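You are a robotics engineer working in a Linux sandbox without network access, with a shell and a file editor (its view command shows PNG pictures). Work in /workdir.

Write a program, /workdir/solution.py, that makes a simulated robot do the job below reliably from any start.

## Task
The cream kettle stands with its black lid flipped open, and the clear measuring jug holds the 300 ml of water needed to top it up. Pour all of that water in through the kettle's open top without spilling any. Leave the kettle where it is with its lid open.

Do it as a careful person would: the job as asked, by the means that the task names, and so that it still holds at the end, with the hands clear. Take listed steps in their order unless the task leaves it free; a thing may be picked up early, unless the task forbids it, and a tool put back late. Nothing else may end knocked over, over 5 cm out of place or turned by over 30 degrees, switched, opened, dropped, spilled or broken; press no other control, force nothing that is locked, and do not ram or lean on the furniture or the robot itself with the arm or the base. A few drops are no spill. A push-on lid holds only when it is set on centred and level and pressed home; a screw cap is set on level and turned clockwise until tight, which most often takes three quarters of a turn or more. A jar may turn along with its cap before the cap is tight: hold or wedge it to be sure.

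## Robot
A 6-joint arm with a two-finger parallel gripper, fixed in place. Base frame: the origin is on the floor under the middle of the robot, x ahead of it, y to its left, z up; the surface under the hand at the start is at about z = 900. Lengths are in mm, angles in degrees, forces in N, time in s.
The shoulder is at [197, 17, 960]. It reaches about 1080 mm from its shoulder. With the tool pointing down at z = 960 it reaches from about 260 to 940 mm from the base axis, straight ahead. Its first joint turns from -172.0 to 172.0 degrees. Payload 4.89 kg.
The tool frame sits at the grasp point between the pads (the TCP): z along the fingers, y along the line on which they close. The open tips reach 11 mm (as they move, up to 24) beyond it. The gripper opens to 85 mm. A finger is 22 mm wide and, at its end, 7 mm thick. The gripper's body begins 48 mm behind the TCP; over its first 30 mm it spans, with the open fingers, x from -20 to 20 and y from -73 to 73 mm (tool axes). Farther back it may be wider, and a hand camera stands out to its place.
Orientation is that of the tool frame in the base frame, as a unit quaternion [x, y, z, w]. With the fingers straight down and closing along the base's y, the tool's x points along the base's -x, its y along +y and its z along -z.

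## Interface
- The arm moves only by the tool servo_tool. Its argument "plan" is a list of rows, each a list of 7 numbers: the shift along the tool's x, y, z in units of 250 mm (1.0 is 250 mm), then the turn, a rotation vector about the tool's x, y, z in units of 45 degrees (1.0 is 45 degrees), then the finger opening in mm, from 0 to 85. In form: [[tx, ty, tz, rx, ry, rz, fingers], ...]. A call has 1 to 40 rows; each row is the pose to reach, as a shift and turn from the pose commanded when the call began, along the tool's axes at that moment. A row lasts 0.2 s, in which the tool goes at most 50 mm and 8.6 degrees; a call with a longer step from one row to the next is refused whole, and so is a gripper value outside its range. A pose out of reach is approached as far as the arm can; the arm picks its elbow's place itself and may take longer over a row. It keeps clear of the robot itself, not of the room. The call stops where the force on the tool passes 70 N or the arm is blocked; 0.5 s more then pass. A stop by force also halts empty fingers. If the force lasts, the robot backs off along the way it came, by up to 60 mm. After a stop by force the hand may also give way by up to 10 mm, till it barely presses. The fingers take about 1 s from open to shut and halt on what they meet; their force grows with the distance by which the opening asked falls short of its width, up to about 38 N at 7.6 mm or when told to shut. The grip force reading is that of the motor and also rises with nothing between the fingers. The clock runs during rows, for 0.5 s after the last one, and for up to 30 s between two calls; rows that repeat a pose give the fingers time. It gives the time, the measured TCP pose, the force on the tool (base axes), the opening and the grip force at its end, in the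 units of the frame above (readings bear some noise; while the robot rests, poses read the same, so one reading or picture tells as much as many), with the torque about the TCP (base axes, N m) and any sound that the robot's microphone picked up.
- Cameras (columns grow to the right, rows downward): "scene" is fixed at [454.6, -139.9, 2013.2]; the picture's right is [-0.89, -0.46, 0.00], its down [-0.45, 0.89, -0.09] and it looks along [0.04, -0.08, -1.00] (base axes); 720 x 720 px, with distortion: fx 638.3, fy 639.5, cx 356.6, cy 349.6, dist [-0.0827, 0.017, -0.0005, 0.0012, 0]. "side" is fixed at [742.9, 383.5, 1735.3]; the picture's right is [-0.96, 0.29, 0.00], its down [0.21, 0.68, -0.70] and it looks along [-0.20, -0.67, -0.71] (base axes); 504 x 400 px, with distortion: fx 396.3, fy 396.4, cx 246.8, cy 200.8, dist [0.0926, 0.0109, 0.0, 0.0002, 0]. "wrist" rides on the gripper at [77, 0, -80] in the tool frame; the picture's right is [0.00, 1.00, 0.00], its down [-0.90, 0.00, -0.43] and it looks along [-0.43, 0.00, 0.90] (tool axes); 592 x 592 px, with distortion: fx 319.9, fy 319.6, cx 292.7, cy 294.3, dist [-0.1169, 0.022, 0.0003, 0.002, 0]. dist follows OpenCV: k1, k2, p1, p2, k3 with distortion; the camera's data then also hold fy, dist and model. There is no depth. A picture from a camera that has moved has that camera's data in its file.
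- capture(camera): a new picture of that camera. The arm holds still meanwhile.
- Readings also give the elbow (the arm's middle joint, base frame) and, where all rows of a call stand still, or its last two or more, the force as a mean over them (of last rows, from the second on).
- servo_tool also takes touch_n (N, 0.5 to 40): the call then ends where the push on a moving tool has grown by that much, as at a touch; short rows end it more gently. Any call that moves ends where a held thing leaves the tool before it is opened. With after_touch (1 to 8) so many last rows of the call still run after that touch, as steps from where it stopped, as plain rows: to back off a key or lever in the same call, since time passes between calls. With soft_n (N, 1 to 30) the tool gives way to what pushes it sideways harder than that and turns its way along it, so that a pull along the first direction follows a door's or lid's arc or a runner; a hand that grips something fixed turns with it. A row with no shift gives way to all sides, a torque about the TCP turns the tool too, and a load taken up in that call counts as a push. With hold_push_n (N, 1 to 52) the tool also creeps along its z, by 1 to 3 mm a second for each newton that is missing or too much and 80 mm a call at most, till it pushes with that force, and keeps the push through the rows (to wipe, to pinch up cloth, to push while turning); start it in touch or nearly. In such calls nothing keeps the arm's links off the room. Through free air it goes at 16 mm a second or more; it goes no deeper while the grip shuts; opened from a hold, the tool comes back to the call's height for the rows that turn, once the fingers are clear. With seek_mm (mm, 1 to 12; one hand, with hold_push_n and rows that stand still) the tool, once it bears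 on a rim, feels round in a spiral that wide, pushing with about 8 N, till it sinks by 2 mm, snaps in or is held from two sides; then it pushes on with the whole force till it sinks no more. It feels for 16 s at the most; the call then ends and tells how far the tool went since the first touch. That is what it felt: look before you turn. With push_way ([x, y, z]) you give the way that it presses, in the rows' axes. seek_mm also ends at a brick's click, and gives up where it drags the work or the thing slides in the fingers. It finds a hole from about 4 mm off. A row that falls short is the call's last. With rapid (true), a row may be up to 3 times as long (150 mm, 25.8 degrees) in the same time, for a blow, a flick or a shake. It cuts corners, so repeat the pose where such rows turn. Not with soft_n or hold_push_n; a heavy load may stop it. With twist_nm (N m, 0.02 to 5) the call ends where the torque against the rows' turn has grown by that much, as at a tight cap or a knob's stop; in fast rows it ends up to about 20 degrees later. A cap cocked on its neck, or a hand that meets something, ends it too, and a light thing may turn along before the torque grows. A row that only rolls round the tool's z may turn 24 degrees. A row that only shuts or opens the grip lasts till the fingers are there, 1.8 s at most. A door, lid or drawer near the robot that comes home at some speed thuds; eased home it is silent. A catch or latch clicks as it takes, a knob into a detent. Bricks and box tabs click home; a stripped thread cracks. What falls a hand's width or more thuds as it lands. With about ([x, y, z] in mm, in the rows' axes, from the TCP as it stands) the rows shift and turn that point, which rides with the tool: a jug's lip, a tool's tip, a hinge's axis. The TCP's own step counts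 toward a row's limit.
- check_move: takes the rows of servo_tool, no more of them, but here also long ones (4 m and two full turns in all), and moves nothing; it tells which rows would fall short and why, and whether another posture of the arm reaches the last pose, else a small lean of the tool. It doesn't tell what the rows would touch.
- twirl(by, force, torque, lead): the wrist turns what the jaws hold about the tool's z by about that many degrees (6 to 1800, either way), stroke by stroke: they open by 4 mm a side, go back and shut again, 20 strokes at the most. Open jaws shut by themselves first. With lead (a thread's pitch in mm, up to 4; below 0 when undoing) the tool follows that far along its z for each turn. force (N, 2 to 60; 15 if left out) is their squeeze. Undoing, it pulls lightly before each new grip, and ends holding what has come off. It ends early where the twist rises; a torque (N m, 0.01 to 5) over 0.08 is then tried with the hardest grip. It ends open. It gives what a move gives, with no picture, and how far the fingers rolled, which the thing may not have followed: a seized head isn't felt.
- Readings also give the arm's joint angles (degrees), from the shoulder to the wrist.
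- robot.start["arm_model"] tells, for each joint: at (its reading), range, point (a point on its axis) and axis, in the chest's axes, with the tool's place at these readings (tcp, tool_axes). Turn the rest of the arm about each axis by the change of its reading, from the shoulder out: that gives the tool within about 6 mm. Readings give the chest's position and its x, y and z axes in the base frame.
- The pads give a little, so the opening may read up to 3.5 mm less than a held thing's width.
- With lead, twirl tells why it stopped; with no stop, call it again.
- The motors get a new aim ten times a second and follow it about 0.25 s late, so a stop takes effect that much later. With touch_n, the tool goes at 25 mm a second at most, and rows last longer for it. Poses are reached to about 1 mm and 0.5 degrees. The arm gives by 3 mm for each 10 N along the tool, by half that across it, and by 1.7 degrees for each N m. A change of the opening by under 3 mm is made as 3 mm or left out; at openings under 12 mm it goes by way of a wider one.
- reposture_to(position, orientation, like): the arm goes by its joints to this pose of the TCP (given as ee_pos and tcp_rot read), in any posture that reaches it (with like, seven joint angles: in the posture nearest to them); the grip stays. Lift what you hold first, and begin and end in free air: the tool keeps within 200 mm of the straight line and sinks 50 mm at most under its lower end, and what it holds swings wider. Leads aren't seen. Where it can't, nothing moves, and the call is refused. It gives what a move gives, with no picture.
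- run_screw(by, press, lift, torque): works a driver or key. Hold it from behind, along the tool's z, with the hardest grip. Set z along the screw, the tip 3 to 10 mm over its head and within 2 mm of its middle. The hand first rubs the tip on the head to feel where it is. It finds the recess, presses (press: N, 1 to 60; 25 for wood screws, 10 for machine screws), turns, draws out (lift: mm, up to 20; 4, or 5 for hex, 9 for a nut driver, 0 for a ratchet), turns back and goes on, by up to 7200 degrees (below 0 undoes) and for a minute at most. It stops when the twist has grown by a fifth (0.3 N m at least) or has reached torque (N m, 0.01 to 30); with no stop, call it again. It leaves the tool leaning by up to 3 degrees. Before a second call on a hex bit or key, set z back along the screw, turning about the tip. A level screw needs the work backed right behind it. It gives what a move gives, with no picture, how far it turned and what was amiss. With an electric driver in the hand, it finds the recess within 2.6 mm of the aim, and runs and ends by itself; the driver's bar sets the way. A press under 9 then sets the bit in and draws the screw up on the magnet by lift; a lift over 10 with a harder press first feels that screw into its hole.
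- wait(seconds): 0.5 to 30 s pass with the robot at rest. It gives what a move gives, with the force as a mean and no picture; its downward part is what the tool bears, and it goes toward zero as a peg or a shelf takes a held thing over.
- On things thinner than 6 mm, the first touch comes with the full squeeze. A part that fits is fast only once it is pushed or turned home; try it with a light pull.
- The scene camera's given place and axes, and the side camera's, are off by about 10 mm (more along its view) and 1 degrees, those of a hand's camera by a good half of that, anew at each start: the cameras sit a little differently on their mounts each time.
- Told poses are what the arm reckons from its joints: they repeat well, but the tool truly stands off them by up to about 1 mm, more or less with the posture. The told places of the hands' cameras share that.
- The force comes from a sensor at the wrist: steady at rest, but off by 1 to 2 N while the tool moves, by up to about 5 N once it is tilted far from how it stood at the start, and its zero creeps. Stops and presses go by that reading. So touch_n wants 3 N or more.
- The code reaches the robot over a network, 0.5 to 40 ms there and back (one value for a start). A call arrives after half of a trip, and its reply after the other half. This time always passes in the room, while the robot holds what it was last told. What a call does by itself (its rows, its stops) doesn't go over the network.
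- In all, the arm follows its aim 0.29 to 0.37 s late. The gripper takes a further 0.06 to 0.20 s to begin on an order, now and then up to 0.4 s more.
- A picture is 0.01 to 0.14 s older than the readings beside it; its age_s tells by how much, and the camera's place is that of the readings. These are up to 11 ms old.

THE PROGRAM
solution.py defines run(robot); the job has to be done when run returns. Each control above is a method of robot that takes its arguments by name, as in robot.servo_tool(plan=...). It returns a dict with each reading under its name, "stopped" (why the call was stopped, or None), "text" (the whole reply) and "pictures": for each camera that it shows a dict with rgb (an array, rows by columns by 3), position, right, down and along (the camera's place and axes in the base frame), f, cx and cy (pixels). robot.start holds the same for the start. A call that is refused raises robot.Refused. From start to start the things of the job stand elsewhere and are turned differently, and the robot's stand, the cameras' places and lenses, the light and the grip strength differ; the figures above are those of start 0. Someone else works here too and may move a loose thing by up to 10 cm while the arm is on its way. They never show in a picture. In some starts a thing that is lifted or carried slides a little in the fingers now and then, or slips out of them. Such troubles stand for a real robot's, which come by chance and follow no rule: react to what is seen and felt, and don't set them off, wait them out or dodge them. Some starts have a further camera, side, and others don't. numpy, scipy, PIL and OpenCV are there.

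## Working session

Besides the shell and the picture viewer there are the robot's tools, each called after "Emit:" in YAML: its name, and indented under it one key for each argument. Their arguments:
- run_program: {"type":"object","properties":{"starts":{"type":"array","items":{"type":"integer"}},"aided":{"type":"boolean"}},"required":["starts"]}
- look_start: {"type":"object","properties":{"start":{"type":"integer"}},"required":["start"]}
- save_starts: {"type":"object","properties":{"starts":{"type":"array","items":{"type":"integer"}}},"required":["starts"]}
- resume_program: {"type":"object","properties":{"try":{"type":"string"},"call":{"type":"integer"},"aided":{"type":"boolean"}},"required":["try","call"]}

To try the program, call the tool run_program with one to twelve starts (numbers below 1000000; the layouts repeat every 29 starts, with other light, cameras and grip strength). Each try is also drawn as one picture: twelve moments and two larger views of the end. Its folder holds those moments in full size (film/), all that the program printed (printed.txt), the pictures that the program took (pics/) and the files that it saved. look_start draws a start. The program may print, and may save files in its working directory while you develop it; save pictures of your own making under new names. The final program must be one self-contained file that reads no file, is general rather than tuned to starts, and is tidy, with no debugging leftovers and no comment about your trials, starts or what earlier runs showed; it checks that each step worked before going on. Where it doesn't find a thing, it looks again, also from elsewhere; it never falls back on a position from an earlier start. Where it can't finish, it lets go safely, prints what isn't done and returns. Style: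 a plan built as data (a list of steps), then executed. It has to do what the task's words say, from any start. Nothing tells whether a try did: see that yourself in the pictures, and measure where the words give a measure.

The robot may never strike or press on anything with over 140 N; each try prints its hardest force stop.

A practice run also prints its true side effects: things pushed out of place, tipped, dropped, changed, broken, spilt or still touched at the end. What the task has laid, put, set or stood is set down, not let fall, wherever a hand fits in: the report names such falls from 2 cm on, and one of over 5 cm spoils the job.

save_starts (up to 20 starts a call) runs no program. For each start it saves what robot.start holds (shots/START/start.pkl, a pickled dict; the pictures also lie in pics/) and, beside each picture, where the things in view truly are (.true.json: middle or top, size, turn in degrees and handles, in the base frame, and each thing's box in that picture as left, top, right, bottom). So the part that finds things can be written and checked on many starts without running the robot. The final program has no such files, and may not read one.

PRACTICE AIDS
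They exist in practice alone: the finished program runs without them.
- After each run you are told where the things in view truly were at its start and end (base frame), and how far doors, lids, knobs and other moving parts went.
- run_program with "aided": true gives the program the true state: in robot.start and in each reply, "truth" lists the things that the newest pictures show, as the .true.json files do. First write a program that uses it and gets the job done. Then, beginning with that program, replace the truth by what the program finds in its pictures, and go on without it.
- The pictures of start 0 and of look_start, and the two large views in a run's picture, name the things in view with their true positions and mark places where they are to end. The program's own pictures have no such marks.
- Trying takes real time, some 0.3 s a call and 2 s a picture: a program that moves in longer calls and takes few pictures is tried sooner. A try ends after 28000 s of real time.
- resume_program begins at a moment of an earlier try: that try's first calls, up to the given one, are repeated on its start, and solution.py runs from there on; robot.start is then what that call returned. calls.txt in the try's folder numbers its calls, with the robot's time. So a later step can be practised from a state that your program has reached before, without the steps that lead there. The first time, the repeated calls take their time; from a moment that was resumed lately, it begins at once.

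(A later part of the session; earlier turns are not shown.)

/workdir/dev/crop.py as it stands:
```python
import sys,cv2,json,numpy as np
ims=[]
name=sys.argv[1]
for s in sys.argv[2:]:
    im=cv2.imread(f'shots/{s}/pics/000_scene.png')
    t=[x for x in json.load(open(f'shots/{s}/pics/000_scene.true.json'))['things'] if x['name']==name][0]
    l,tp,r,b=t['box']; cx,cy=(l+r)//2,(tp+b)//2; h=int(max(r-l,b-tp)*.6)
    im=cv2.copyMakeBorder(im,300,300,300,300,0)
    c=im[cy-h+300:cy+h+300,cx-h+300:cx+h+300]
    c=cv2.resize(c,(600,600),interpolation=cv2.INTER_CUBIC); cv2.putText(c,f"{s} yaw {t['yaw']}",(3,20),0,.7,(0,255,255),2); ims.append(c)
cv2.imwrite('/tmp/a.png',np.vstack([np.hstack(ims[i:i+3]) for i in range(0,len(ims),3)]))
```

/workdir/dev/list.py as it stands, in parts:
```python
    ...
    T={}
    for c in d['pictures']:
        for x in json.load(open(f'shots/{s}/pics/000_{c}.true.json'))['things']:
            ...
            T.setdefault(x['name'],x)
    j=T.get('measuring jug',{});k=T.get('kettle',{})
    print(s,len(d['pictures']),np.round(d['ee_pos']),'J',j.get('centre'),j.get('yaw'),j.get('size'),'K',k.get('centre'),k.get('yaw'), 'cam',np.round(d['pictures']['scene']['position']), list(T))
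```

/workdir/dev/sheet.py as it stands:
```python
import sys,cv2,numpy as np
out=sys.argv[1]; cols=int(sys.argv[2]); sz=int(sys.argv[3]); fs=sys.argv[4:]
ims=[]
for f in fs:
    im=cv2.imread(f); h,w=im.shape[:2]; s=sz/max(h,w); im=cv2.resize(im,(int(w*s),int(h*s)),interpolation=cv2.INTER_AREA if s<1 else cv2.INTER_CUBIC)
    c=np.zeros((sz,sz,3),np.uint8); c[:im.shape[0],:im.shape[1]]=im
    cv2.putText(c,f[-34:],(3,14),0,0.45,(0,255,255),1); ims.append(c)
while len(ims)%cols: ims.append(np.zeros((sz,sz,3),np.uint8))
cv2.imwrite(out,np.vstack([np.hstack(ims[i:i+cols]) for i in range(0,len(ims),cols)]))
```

View /tmp/a.png

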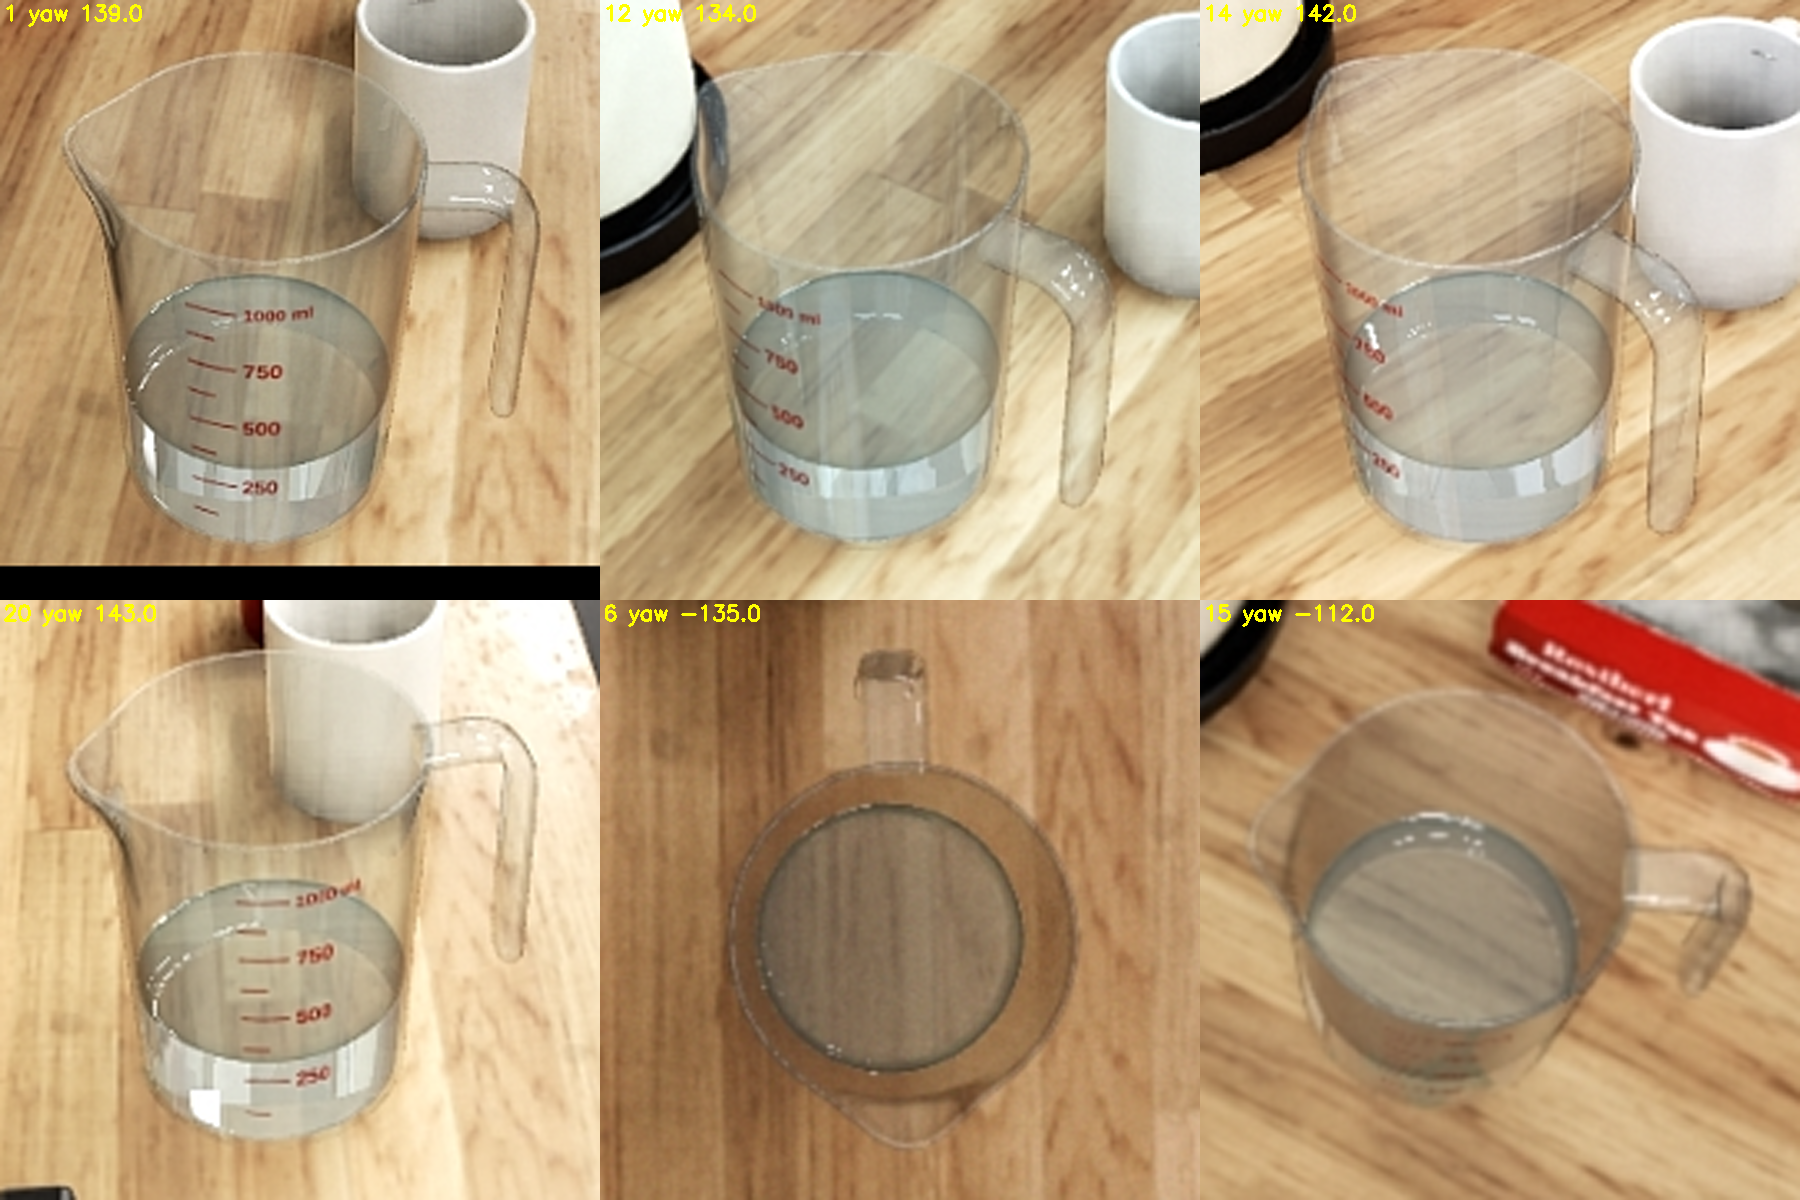

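```bash
cd /workdir; python3 dev/crop.py "kettle" 2 9 14 6 15 24; python3 dev/sheet.py /tmp/b.png 4 480 $(for i in 1 2 5 6 7 8 15 17 20 22 25 26; do echo shots/$i/pics/000_wrist.png; done)
```

```text
(no output)
```

View /tmp/a.png

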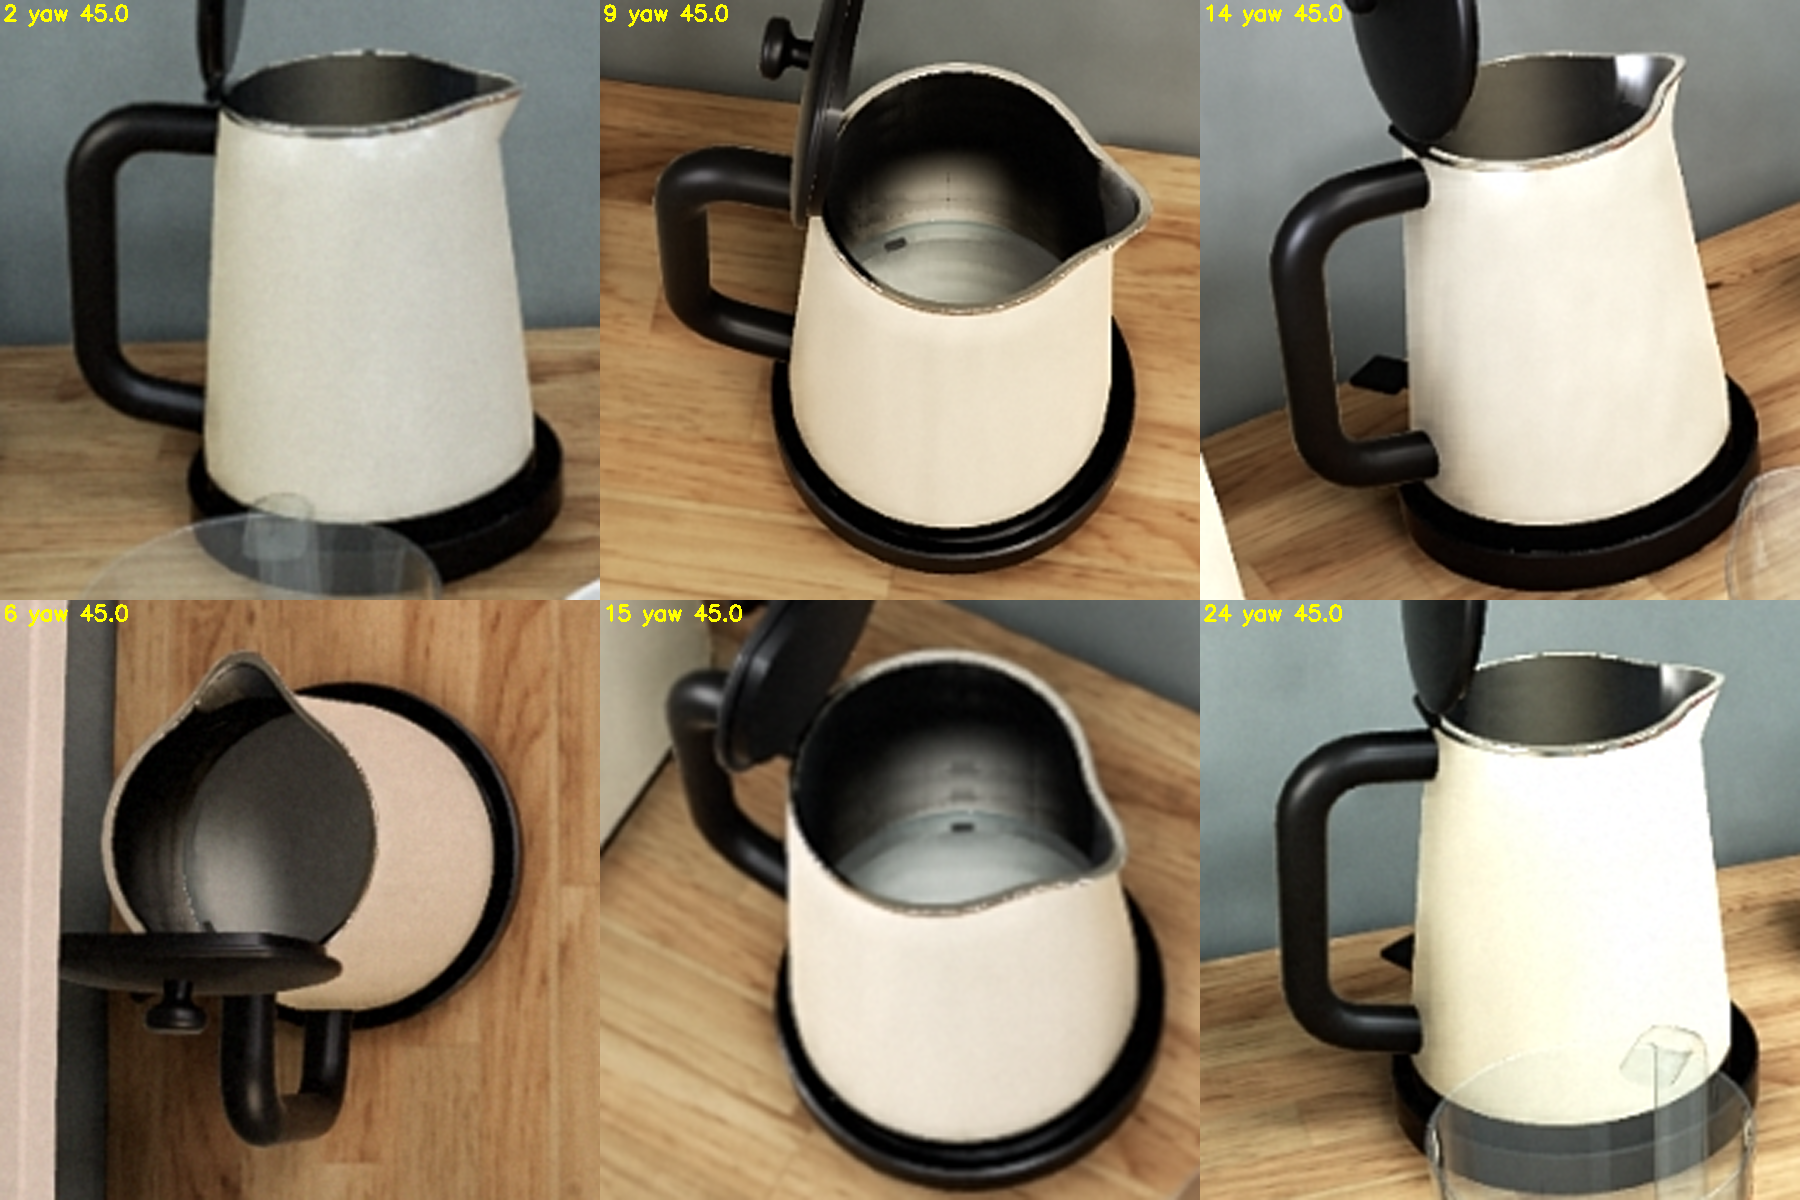

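View /tmp/b.png

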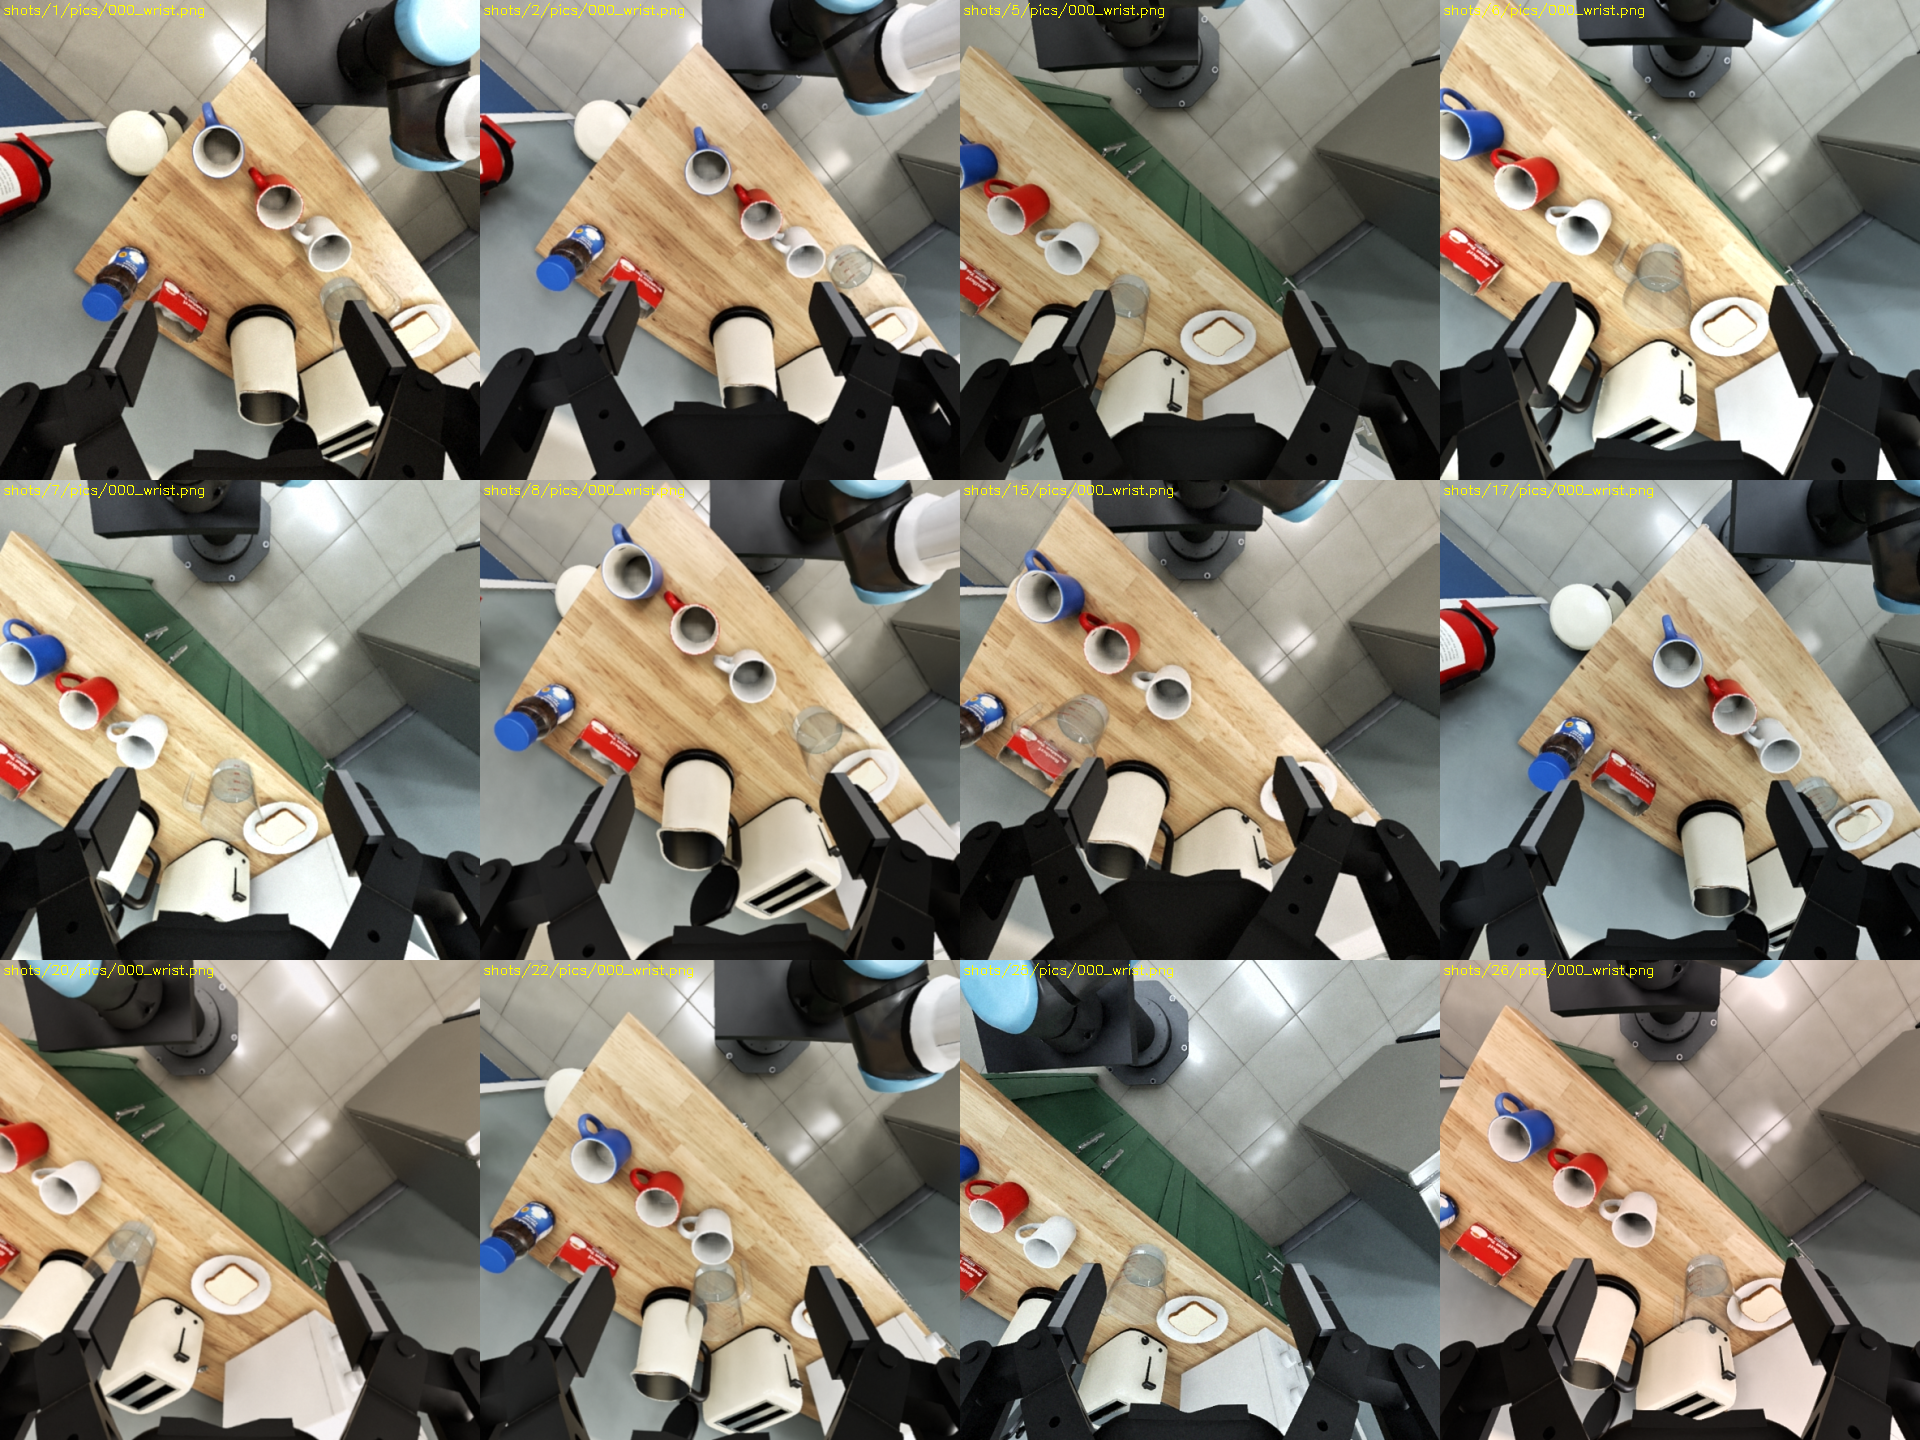

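```bash
cd /workdir; cat > dev/common.py <<'E'
import pickle,json,numpy as np,cv2
def load(s):
    d=pickle.load(open(f'/workdir/shots/{s}/start.pkl','rb'))
    T={}
    for c in d['pictures']:
        for x in json.load(open(f'/workdir/shots/{s}/pics/000_{c}.true.json'))['things']:
            T.setdefault(x['name'],x)
    return d,T
def proj(p,P):
    P=np.atleast_2d(np.asarray(P,float))
    R=np.array([p['right'],p['down'],p['along']],float)
    q=(P-np.array(p['position']))@R.T
    x,y=q[:,0]/q[:,2],q[:,1]/q[:,2]
    k1,k2,p1,p2,k3=p.get('dist',[0]*5); r2=x*x+y*y; s=1+k1*r2+k2*r2**2+k3*r2**3
    xd=x*s+2*p1*x*y+p2*(r2+2*x*x); yd=y*s+p1*(r2+2*y*y)+2*p2*x*y
    return np.c_[p['f']*xd+p['cx'],p.get('fy',p['f'])*yd+p['cy']]
def ray(p,uv):
    K=np.array([[p['f'],0,p['cx']],[0,p.get('fy',p['f']),p['cy']],[0,0,1.]])
    n=cv2.undistortPoints(np.array(uv,float).reshape(-1,1,2),K,np.array(p['dist'],float)).reshape(-1,2)
    R=np.array([p['right'],p['down'],p['along']],float)
    return np.c_[n,np.ones(len(n))]@R
def onz(p,uv,z):
    r=ray(p,uv); o=np.array(p['position']); return o+r*((z-o[2])/r[:,2])[:,None]
U=np.array([1,1,0])/2**.5; V=np.array([1,-1,0])/2**.5
def kaxis(T):
    k=np.array(T['kettle']['centre'])-31.5*U; k[2]=0; return k
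def uv(T,P):
    P=np.atleast_2d(P)-kaxis(T); return np.c_[P@U,P@V,P[:,2]]
E
cat > dev/geo.py <<'E'
from common import *
np.set_printoptions(precision=1,suppress=True)
for s in range(29):
    d,T=load(s); j=T['measuring jug']; y=np.radians(j['yaw']); h=np.array([np.cos(y),np.sin(y),0])
    w=d['pictures']['wrist']
    from scipy.spatial.transform import Rotation as Ro
    R=Ro.from_quat(d['tcp_rot']).as_matrix()
    print(s,'jug',uv(T,np.array(j['centre'])-14*h)[0,:2],'yaw',j['yaw'],'base',uv(T,[60,0,0])[0,:2],'cam',R.T@(w['position']-d['ee_pos']),np.round(np.degrees(np.arcsin((R.T@w['along'])[:2])),1),w['f'],w['rgb'].shape[:2])
# top view mosaics
for s in (21,25,9,13):
    d,T=load(s); p=d['pictures']['scene']
    us,vs=np.meshgrid(np.arange(-700,700,1.5),np.arange(400,-600,-1.5))
    for z in (900,):
        P=kaxis(T)-us.reshape(-1,1)*U+vs.reshape(-1,1)*V+[0,0,z]
        q=proj(p,P).astype(np.float32).reshape(*us.shape,2)
        im=cv2.remap(p['rgb'][:,:,::-1].copy(),q[...,0],q[...,1],cv2.INTER_LINEAR)
        for a in range(-700,700,100):
            cv2.line(im,(int((a+700)/1.5),0),(int((a+700)/1.5),700),(255,0,255),1); cv2.putText(im,str(-a),(int((a+700)/1.5),12),0,.4,(0,0,255))
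        for a in range(-600,400,100):
            cv2.line(im,(0,int((400-a)/1.5)),(1000,int((400-a)/1.5)),(255,0,255),1); cv2.putText(im,str(a),(0,int((400-a)/1.5)),0,.4,(0,0,255))
        cv2.imwrite(f'/tmp/top{s}.png',im)
cv2.imwrite('/tmp/a.png',np.vstack([np.hstack([cv2.imread(f'/tmp/top{s}.png') for s in r]) for r in ((21,25),(9,13))]))
E
cd dev; python3 geo.py
```

```text
0 jug [  50.8 -205.5] yaw 52.0 base [-348.9 -657.6] cam [ 76.   -0.1 -80.7] [-25.4  -0. ] 319.9 (592, 592)
1 jug [  45.2 -218. ] yaw 139.0 base [-299.4 -608.1] cam [ 76.1   0.6 -80.5] [-25.5   0. ] 319.9 (592, 592)
2 jug [  12.2 -330.1] yaw -44.0 base [-451.5 -607.4] cam [ 76.5   0.6 -80.5] [-25.6  -0. ] 319.9 (592, 592)
3 jug [  50.3 -252.8] yaw -35.0 base [-357.4 -721.2] cam [ 77.5  -0.6 -80.4] [-25.6   0. ] 319.9 (592, 592)
4 jug [  84.9 -333.8] yaw -114.0 base [-357.4 -729.7] cam [ 76.2  -1.2 -80.5] [-25.4   0. ] 319.9 (592, 592)
5 jug [  43.4 -238. ] yaw -65.0 base [-357.4 -690.1] cam [ 77.2   1.1 -80.7] [-25.6  -0.1] 319.9 (592, 592)
6 jug [  49.7 -298.4] yaw -135.0 base [-307.9 -722.7] cam [ 77.4   0.4 -80.7] [-25.5   0. ] 319.9 (592, 592)
7 jug [  90.4 -319.3] yaw -106.0 base [-410.4 -707.8] cam [ 77.3  -0.6 -80.5] [-25.4   0. ] 319.9 (592, 592)
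8 jug [  81.1 -294.2] yaw -120.0 base [-255.6 -608.1] cam [ 75.7  -0.4 -80.6] [-25.5  -0. ] 319.9 (592, 592)
9 jug [  41.1 -262.2] yaw 100.0 base [-307.2 -638.5] cam [ 77.2  -1.  -80.4] [-25.5   0. ] 319.9 (592, 592)
10 jug [  29.9 -206.6] yaw 59.0 base [-357.4 -653.4] cam [ 76.1   0.8 -80.9] [-25.4   0. ] 319.9 (592, 592)
11 jug [  76.8 -272.7] yaw -51.0 base [-358.8 -657.6] cam [ 77.8  -0.7 -80.7] [-25.5   0. ] 319.9 (592, 592)
12 jug [  46.1 -221.5] yaw 134.0 base [-347.5 -657.6] cam [ 76.1  -0.2 -80.6] [-25.4  -0. ] 319.9 (592, 592)
13 jug [  63.6 -238.2] yaw -46.0 base [-247.1 -657.6] cam [ 77.6   0.8 -81.1] [-25.4   0.1] 319.9 (592, 592)
14 jug [  23.3 -294.4] yaw 142.0 base [-307.2 -642.8] cam [ 73.4   0.5 -76. ] [-25.5   0.1] 319.9 (592, 592)
15 jug [-210.2  -88.9] yaw -112.0 base [-375.1 -607.4] cam [ 76.8   1.3 -80.7] [-25.6  -0. ] 319.9 (592, 592)
16 jug [  72. -261.] yaw 39.0 base [-357.4 -627.9] cam [ 75.9   0.8 -80.7] [-25.4   0. ] 319.9 (592, 592)
17 jug [  98.5 -255.8] yaw -47.0 base [-357.4 -702.9] cam [ 77.3  -1.1 -80.7] [-25.5  -0. ] 319.9 (592, 592)
18 jug [  56.8 -290.1] yaw -140.0 base [-319.9 -707.8] cam [ 77.4   0.7 -80.8] [-25.4  -0. ] 319.9 (592, 592)
19 jug [  23.7 -270. ] yaw -42.0 base [-361.7 -608.1] cam [ 77.7  -0.7 -80.5] [-25.6   0.1] 319.9 (592, 592)
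20 jug [  48.3 -230.1] yaw 143.0 base [-306.5 -608.1] cam [ 76.8  -0.9 -80.5] [-25.4  -0. ] 319.9 (592, 592)
21 jug [  21.8 -329.9] yaw -37.0 base [-307.2 -709.2] cam [ 76.1   0.9 -80.7] [-25.5  -0.1] 319.9 (592, 592)
22 jug [ -15.2 -172.7] yaw 135.0 base [-307.2 -772.9] cam [ 77.5   1.2 -81. ] [-25.5   0. ] 319.9 (592, 592)
23 jug [  99.6 -243.4] yaw 136.0 base [-380.  -657.6] cam [ 75.8   0.6 -80.9] [-25.6   0. ] 319.9 (592, 592)
24 jug [  61.5 -238.6] yaw -84.0 base [-272.6 -707.1] cam [ 77.6  -0.3 -80.7] [-25.5   0. ] 319.9 (592, 592)
25 jug [  78.3 -357. ] yaw -63.0 base [-407.6 -637.1] cam [ 77.4   1.2 -80.7] [-25.5   0. ] 319.9 (592, 592)
26 jug [ 106.  -258.6] yaw -49.0 base [-452.2 -657.6] cam [ 76.4  -1.1 -80.8] [-25.5  -0.1] 319.9 (592, 592)
27 jug [  60.7 -221.9] yaw 170.0 base [-357.4 -571.3] cam [ 75.8   0.6 -80.7] [-25.4  -0.1] 319.9 (592, 592)
28 jug [ 113.  -264.6] yaw 133.0 base [-319.9 -707.8] cam [ 76.5  -0.1 -80.2] [-25.6   0. ] 319.9 (592, 592)
```

View /tmp/a.png

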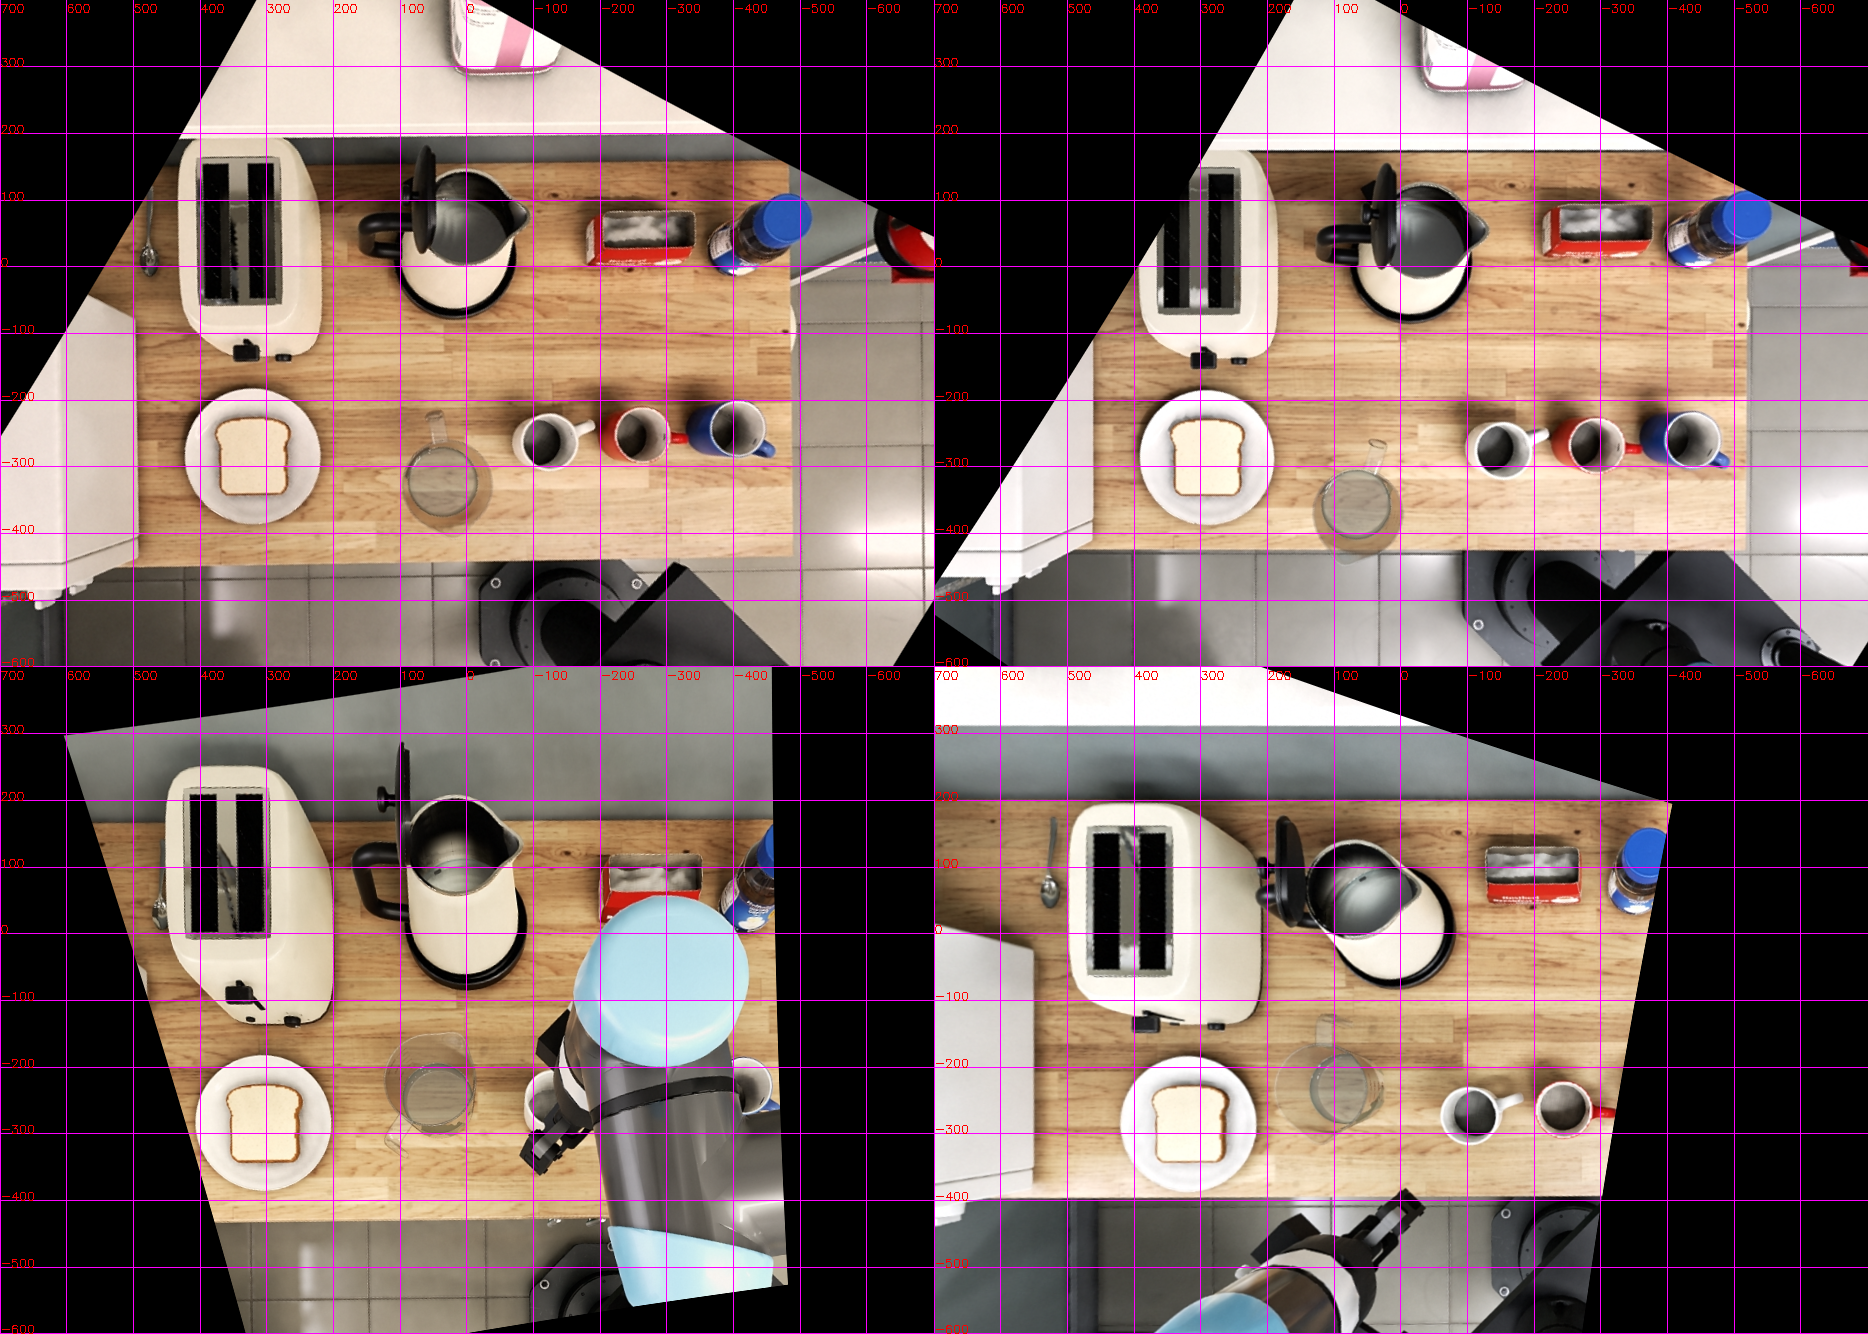

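```bash
cd /workdir; cat > dev/base.py <<'E'
import numpy as np, pickle
from scipy.spatial.transform import Rotation as Ro
Z=np.array([0,0,1.])
def unit(v): v=np.asarray(v,float); return v/np.linalg.norm(v)
def rot(axis,deg): return Ro.from_rotvec(unit(axis)*np.radians(deg)).as_matrix()
def az(d): return np.array([np.cos(np.radians(d)),np.sin(np.radians(d)),0])
def T(R,p): M=np.eye(4); M[:3,:3]=R; M[:3,3]=p; return M
def meas(r): return T(Ro.from_quat(r['tcp_rot']).as_matrix(),r['ee_pos'])
def brief(r): return f"t{r['time']} p{r['ee_pos']} F{r['contact_force']} M{r['torque']} w{r['width']} g{r['gripper_force']} q{r['joint angles']} stop={r['stopped']}"
class Arm:
    def __init__(s,robot):
        s.r=robot; s.last=robot.start; s.cmd=meas(robot.start); s.grip=85; s.log=[]
    def rows(s,poses,**kw):
        i=0
        while i<len(poses):
            rows=[];inv=np.linalg.inv(s.cmd)
            for M in poses[i:i+40]:
                D=inv@M; rv=Ro.from_matrix(D[:3,:3]).as_rotvec(degrees=True)
                if np.linalg.norm(rv)>150: break
                rows.append([*map(float,D[:3,3]/250),*map(float,rv/45),float(s.grip)])
            i+=len(rows)
            s.last=s.r.servo_tool(plan=rows,**kw)
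            s.cmd=poses[i-1]
            if s.last['stopped']:
                s.cmd=meas(s.last); print('STOP',s.last['text']); break
        return s.last
    def line(s,A,B,v=40,w=7,ease=False):
        rv=Ro.from_matrix(A[:3,:3].T@B[:3,:3]).as_rotvec()
        n=max(1,int(np.ceil(max(np.linalg.norm(B[:3,3]-A[:3,3])/v,np.degrees(np.linalg.norm(rv))/w)*(1.6 if ease else 1))))
        ts=np.arange(1,n+1)/n
        if ease: ts=(1-np.cos(np.pi*ts))/2
        return [T(A[:3,:3]@Ro.from_rotvec(rv*t).as_matrix(),A[:3,3]*(1-t)+B[:3,3]*t) for t in ts]
    def go(s,B,v=40,w=7,ease=False,**kw):
        return s.rows(s.line(s.cmd,B,v,w,ease)+[B],**kw)
    def fingers(s,w,n=3):
        s.grip=w; return s.rows([s.cmd]*n)
    def shot(s,name,cam='wrist'):
        r=s.r.capture(camera=cam); p=r['pictures'][cam]
        s.log.append(dict(name=name,cam=cam,pic=p,tool=meas(r) if 'tcp_rot' in r else meas(s.last),truth=r.get('truth'),width=s.last['width']))
        return r
    def save(s): pickle.dump(s.log,open('log.pkl','wb'))
def thing(r,name): return [x for x in r['truth'] if x['name']==name][0]
def view(target,dist,heading,lean,off=12):
    # camera looks at target along a direction leaning by lean from straight down toward heading
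    h=az(heading); d=-Z*np.cos(np.radians(lean))+h*np.sin(np.radians(lean))
    y=np.cross(Z,h)
    a=lean-off
    z=-Z*np.cos(np.radians(a))+h*np.sin(np.radians(a))
    R=np.c_[np.cross(y,z),y,z]
    return T(R,np.array(target)-d*dist-R@[77,0,-80])
E
cat > dev/e1.py <<'E'
def run(robot):
    a=Arm(robot); j=thing(robot.start,'measuring jug'); k=thing(robot.start,'kettle')
    print(robot.start['truth'])
    c=np.array(j['centre'])-14*az(j['yaw']); c[2]=1000
    kk=np.array(k['centre'])-31.5*az(45); kk[2]=1050
    for i,(t,d,h,l) in enumerate([(c,420,0,15),(c,300,-45,0),(c,260,45,0),(c,260,100,0),(c,260,45,35),(c,240,45,50),(c,260,-45,45),(c,260,-100,40),(kk,360,-45,35),(kk,360,0,40)]):
        r=a.go(view(t,d,h,l)); print(i,brief(r),np.round(a.cmd[:3,3],1))
        r=a.shot(f'v{i}')
    print(r['text']); print({k:v for k,v in r.items() if k not in('pictures','text')})
    print(robot.check_move(plan=[[0,0,0.1,0,0,0,85],[0,0,3,0,0,0,85]]))
    a.save()
E
cat dev/base.py dev/e1.py > solution.py
```

```text
(no output)
```

Emit:
run_program:
  starts: [1]
  aided: true

```text
start 1: the program ran to its end; ended at 26 s after 21 calls; force stops 0; side effects: none; picture: runs/003_start1/film.png
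truly, at the start (base frame, mm): measuring jug middle [569.0, -23.0, 972.0], turned 139.0 degrees; kettle middle [724.0, -196.0, 1014.0], turned 45.0 degrees; mug middle [227.0, -310.0, 947.0], turned -165.0 degrees; mug middle [320.0, -218.0, 947.0], turned -140.0 degrees; lid middle [488.0, -516.0, 1053.0], turned -135.0 degrees; mug middle [412.0, -126.0, 947.0], turned -115.0 degrees
truly, at the end (base frame, mm): measuring jug middle [569.0, -23.0, 972.0], turned 139.0 degrees; kettle middle [724.0, -196.0, 1014.0], turned 45.0 degrees; kettle lid middle [739.0, -180.0, 1172.0], turned to 82.0 degrees (shut 0.0, open 82.0); bag of sugar middle [663.0, -343.0, 1569.0], turned 51.0 degrees; tea tin middle [799.0, -222.0, 1556.0], turned 46.0 degrees; lid middle [488.0, -516.0, 1053.0], turned -135.0 degrees; lid middle [799.0, -222.0, 1607.0], turned 46.0 degrees; mug middle [412.0, -126.0, 947.0], turned -115.0 degrees; kettle base middle [700.0, -219.0, 911.0], turned -135.0 degrees; tea box middle [601.0, -417.0, 939.0], turned -135.0 degrees; kettle switch middle [809.0, -247.0, 938.0], turned to 0.0 degrees (shut 0.0, open 14.0); mug middle [320.0, -218.0, 947.0], turned -140.0 degrees; coffee jar middle [488.0, -516.0, 981.0], turned -135.0 degrees
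truly, parts that move: kettle lid turns from 0 (shut) to 82 (open) degrees: 82 at the start, 82 to 82 on the way, 82 at the end; toaster lever slides from 0 (shut) to 76 (open) mm: -0 at the start, -0 to -0 on the way, -0 at the end; toaster browning dial turns from 0 (shut) to 250 (open) degrees: 100 at the start, 100 to 100 on the way, 100 at the end; kettle switch turns from 0 (shut) to 14 (open) degrees: 0 at the start, 0 to 0 on the way, 0 at the end; toaster cancel button slides from 0 (shut) to 2 (open) mm: -0 at the start, -0 to -0 on the way, -0 at the end
ize': [116.0, 78.0, 95.0], 'yaw': -140.0, 'tilt': 0, 'foot_top_z': [900.0, 995.0], 'handles': [[279.0, -252.0, 955.0]]}, {'name': 'coffee jar', 'centre': [488.0, -516.0, 981.0], 'size': [80.0, 80.0, 163.0], 'yaw': -135.0, 'tilt': 0, 'foot_top_z': [900.0, 1063.0]}]}
{'stopped': None, 'text': 'every row is in reach', 'every row is in reach': '', 'truth': [{'name': 'measuring jug', 'centre': [569.0, -23.0, 972.0], 'size': [173.0, 120.0, 145.0], 'yaw': 139.0, 'tilt': 0, 'foot_top_z': [900.0, 1045.0], 'handles': [[508.0, 29.0, 980.0]]}, {'name': 'kettle', 'centre': [724.0, -196.0, 1014.0], 'size': [219.0, 156.0, 196.0], 'yaw': 45.0, 'tilt': 0, 'foot_top_z': [916.0, 1112.0], 'handles': [[790.0, -130.0, 1029.0]]}, {'name': 'kettle lid', 'centre': [739.0, -180.0, 1172.0], 'handles': [[754.0, -165.0, 1192.0]], 'moves': 'turns', 'axis': [-0.71, 0.71, 0.0], 'pivot': [745.0, -174.0, 1115.0], 'now': 82.0, 'shut_open': [0.0, 82.0]}, {'name': 'bag of sugar', 'centre': [663.0, -343.0, 1569.0], 'size': [91.0, 64.0, 138.0], 'yaw': 51.0, 'tilt': 0, 'foot_top_z': [1500.0, 1638.0]}, {'name': 'tea tin', 'centre': [799.0, -222.0, 1556.0], 'size': [74.0, 74.0, 113.0], 'yaw': 46.0, 'tilt': 0, 'foot_top_z': [1500.0, 1613.0]}, {'name':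 'lid', 'centre': [488.0, -516.0, 1053.0], 'size': [66.0, 65.0, 26.0], 'yaw': -135.0, 'tilt': 0, 'foot_top_z': [1040.0, 1066.0]}, {'name': 'lid', 'centre': [799.0, -222.0, 1607.0], 'size': [82.0, 82.0, 18.0], 'yaw': 46.0, 'tilt': 0, 'foot_top_z': [1598.0, 1616.0]}, {'name': 'mug', 'centre': [412.0, -126.0, 947.0], 'size': [116.0, 78.0, 95.0], 'yaw': -115.0, 'tilt': 0, 'foot_top_z': [900.0, 995.0], 'handles': [[389.0, -174.0, 955.0]]}, {'name': 'kettle base', 'centre': [700.0, -219.0, 911.0], 'size': [179.0, 179.0, 23.0], 'yaw': -135.0, 'tilt': 0, 'foot_top_z': [900.0, 923.0]}, {'name': 'tea box', 'centre': [601.0, -417.0, 939.0], 'size': [140.0, 66.0, 78.0], 'yaw': -135.0, 'tilt': 0, 'foot_top_z': [900.0, 978.0]}, {'name': 'kettle switch', 'centre': [809.0, -247.0, 938.0], 'handles': [[814.0, -248.0, 942.0]], 'moves': 'turns', 'axis': [0.26, 0.97, 0.0], 'pivot': [771.0, -237.0, 938.0], 'now': 0.0, 'shut_open': [0.0, 14.0]}, {'name': 'mug', 'centre': [320.0, -218.0, 947.0], 'size': [116.0, 78.0, 95.0], 'yaw': -140.0, 'tilt': 0, 'foot_top_z': [900.0, 995.0], 'handles': [[279.0, -252.0, 955.0]]}, {'name': 'coffee jar', 'centre': [488.0, -516.0, 981.0], 'size': [80.0, 80.0, 163.0], 'yaw': -135.0, 'tilt': 0, 'foot_top_z': [900.0, 1063.0]}], 'pictures': {}}
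```

```bash
cd /workdir; ls runs/003_start1 runs/003_start1/pics; head -12 runs/003_start1/printed.txt | cut -c1-260 | tail -11; python3 dev/sheet.py /tmp/a.png 4 500 runs/003_start1/pics/*wrist.png
```

```text
runs/003_start1:
calls.txt
film
film.png
log.pkl
pics
printed.txt
solution.py

runs/003_start1/pics:
000_scene.json
000_scene.png
000_side.json
000_side.png
000_wrist.json
000_wrist.png
002_wrist.json
002_wrist.png
005_wrist.json
005_wrist.png
007_wrist.json
007_wrist.png
010_wrist.json
010_wrist.png
012_wrist.json
012_wrist.png
014_wrist.json
014_wrist.png
017_wrist.json
017_wrist.png
019_wrist.json
019_wrist.png
022_wrist.json
022_wrist.png
024_wrist.json
024_wrist.png
0 t2.9 p[552.1, -32.3, 1329.3] F[-0.7, 0.9, -0.8] M[-0.1, -0.14, -0.01] w85.3 g0.1 q[-19.9, 2.0, 0.0, 60.4, 65.1, 89.2, -19.7] stop=None [ 551.9  -32.2 1329.8]
1 t5.2 p[621.0, -74.2, 1205.4] F[0.5, 0.6, -0.6] M[-0.04, 0.07, 0.03] w85.3 g0.0 q[-23.1, 15.4, 0.0, 61.0, 65.2, 85.7, 21.5] stop=None [ 621.1  -73.7 1205.7]
2 t8.7 p[621.2, 9.1, 1164.9] F[-0.2, 1.3, -0.6] M[-0.19, -0.04, 0.04] w85.3 g0.0 q[-8.6, 12.8, 0.0, 71.3, 76.9, 99.8, -53.1] stop=None [ 621.1    9.3 1165.7]
3 t11.2 p[569.2, 25.4, 1165.3] F[0.5, 1.2, 0.0] M[-0.18, 0.04, -0.03] w85.3 g0.1 q[-6.9, -0.6, 0.0, 89.1, 92.2, 101.4, -107.3] stop=None [ 569.4   25.6 1165.7]
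4 t14.1 p[546.1, -65.4, 1169.1] F[1.1, 0.6, -1.1] M[0.01, 0.12, 0.03] w85.3 g0.1 q[-35.3, -9.7, 0.0, 98.8, 92.9, 67.3, -79.4] stop=None [ 546.3  -65.4 1169.4]
5 t15.6 p[527.7, -84.7, 1139.3] F[0.8, 0.6, -0.4] M[0.02, 0.07, 0.01] w85.3 g0.0 q[-46.9, -14.1, 0.0, 110.0, 94.4, 51.8, -92.5] stop=None [ 527.3  -84.5 1138.6]
6 t19.1 p[525.8, 21.7, 1158.8] F[0.9, 1.2, -0.6] M[-0.21, 0.08, -0.13] w85.3 g0.1 q[-2.9, -15.4, 0.0, 113.1, 123.6, 111.5, 37.1] stop=None [ 526.    21.3 1158.7]
7 t21.6 p[590.1, 28.2, 1164.4] F[0.1, 1.9, -1.2] M[-0.35, 0.01, 0.03] w85.3 g0.0 q[0.7, 8.1, 0.0, 80.9, 83.4, 117.7, 102.2] stop=None [ 590.3   28.5 1164.7]
8 t24.1 p[627.7, -144.7, 1301.8] F[0.3, 1.4, -0.8] M[-0.25, 0.03, -0.09] w85.3 g0.1 q[-24.1, 2.4, 0.0, 72.5, 96.6, 98.1, 19.4] stop=None [ 627.9 -144.5 1301.3]
9 t26.4 p[575.9, -218.5, 1291.3] F[1.1, 1.0, -0.7] M[-0.13, 0.11, -0.08] w85.3 g0.1 q[-45.5, -5.2, 0.0, 82.5, 97.9, 70.4, -41.9] stop=None [ 575.9 -218.3 1291.3]
taken
```

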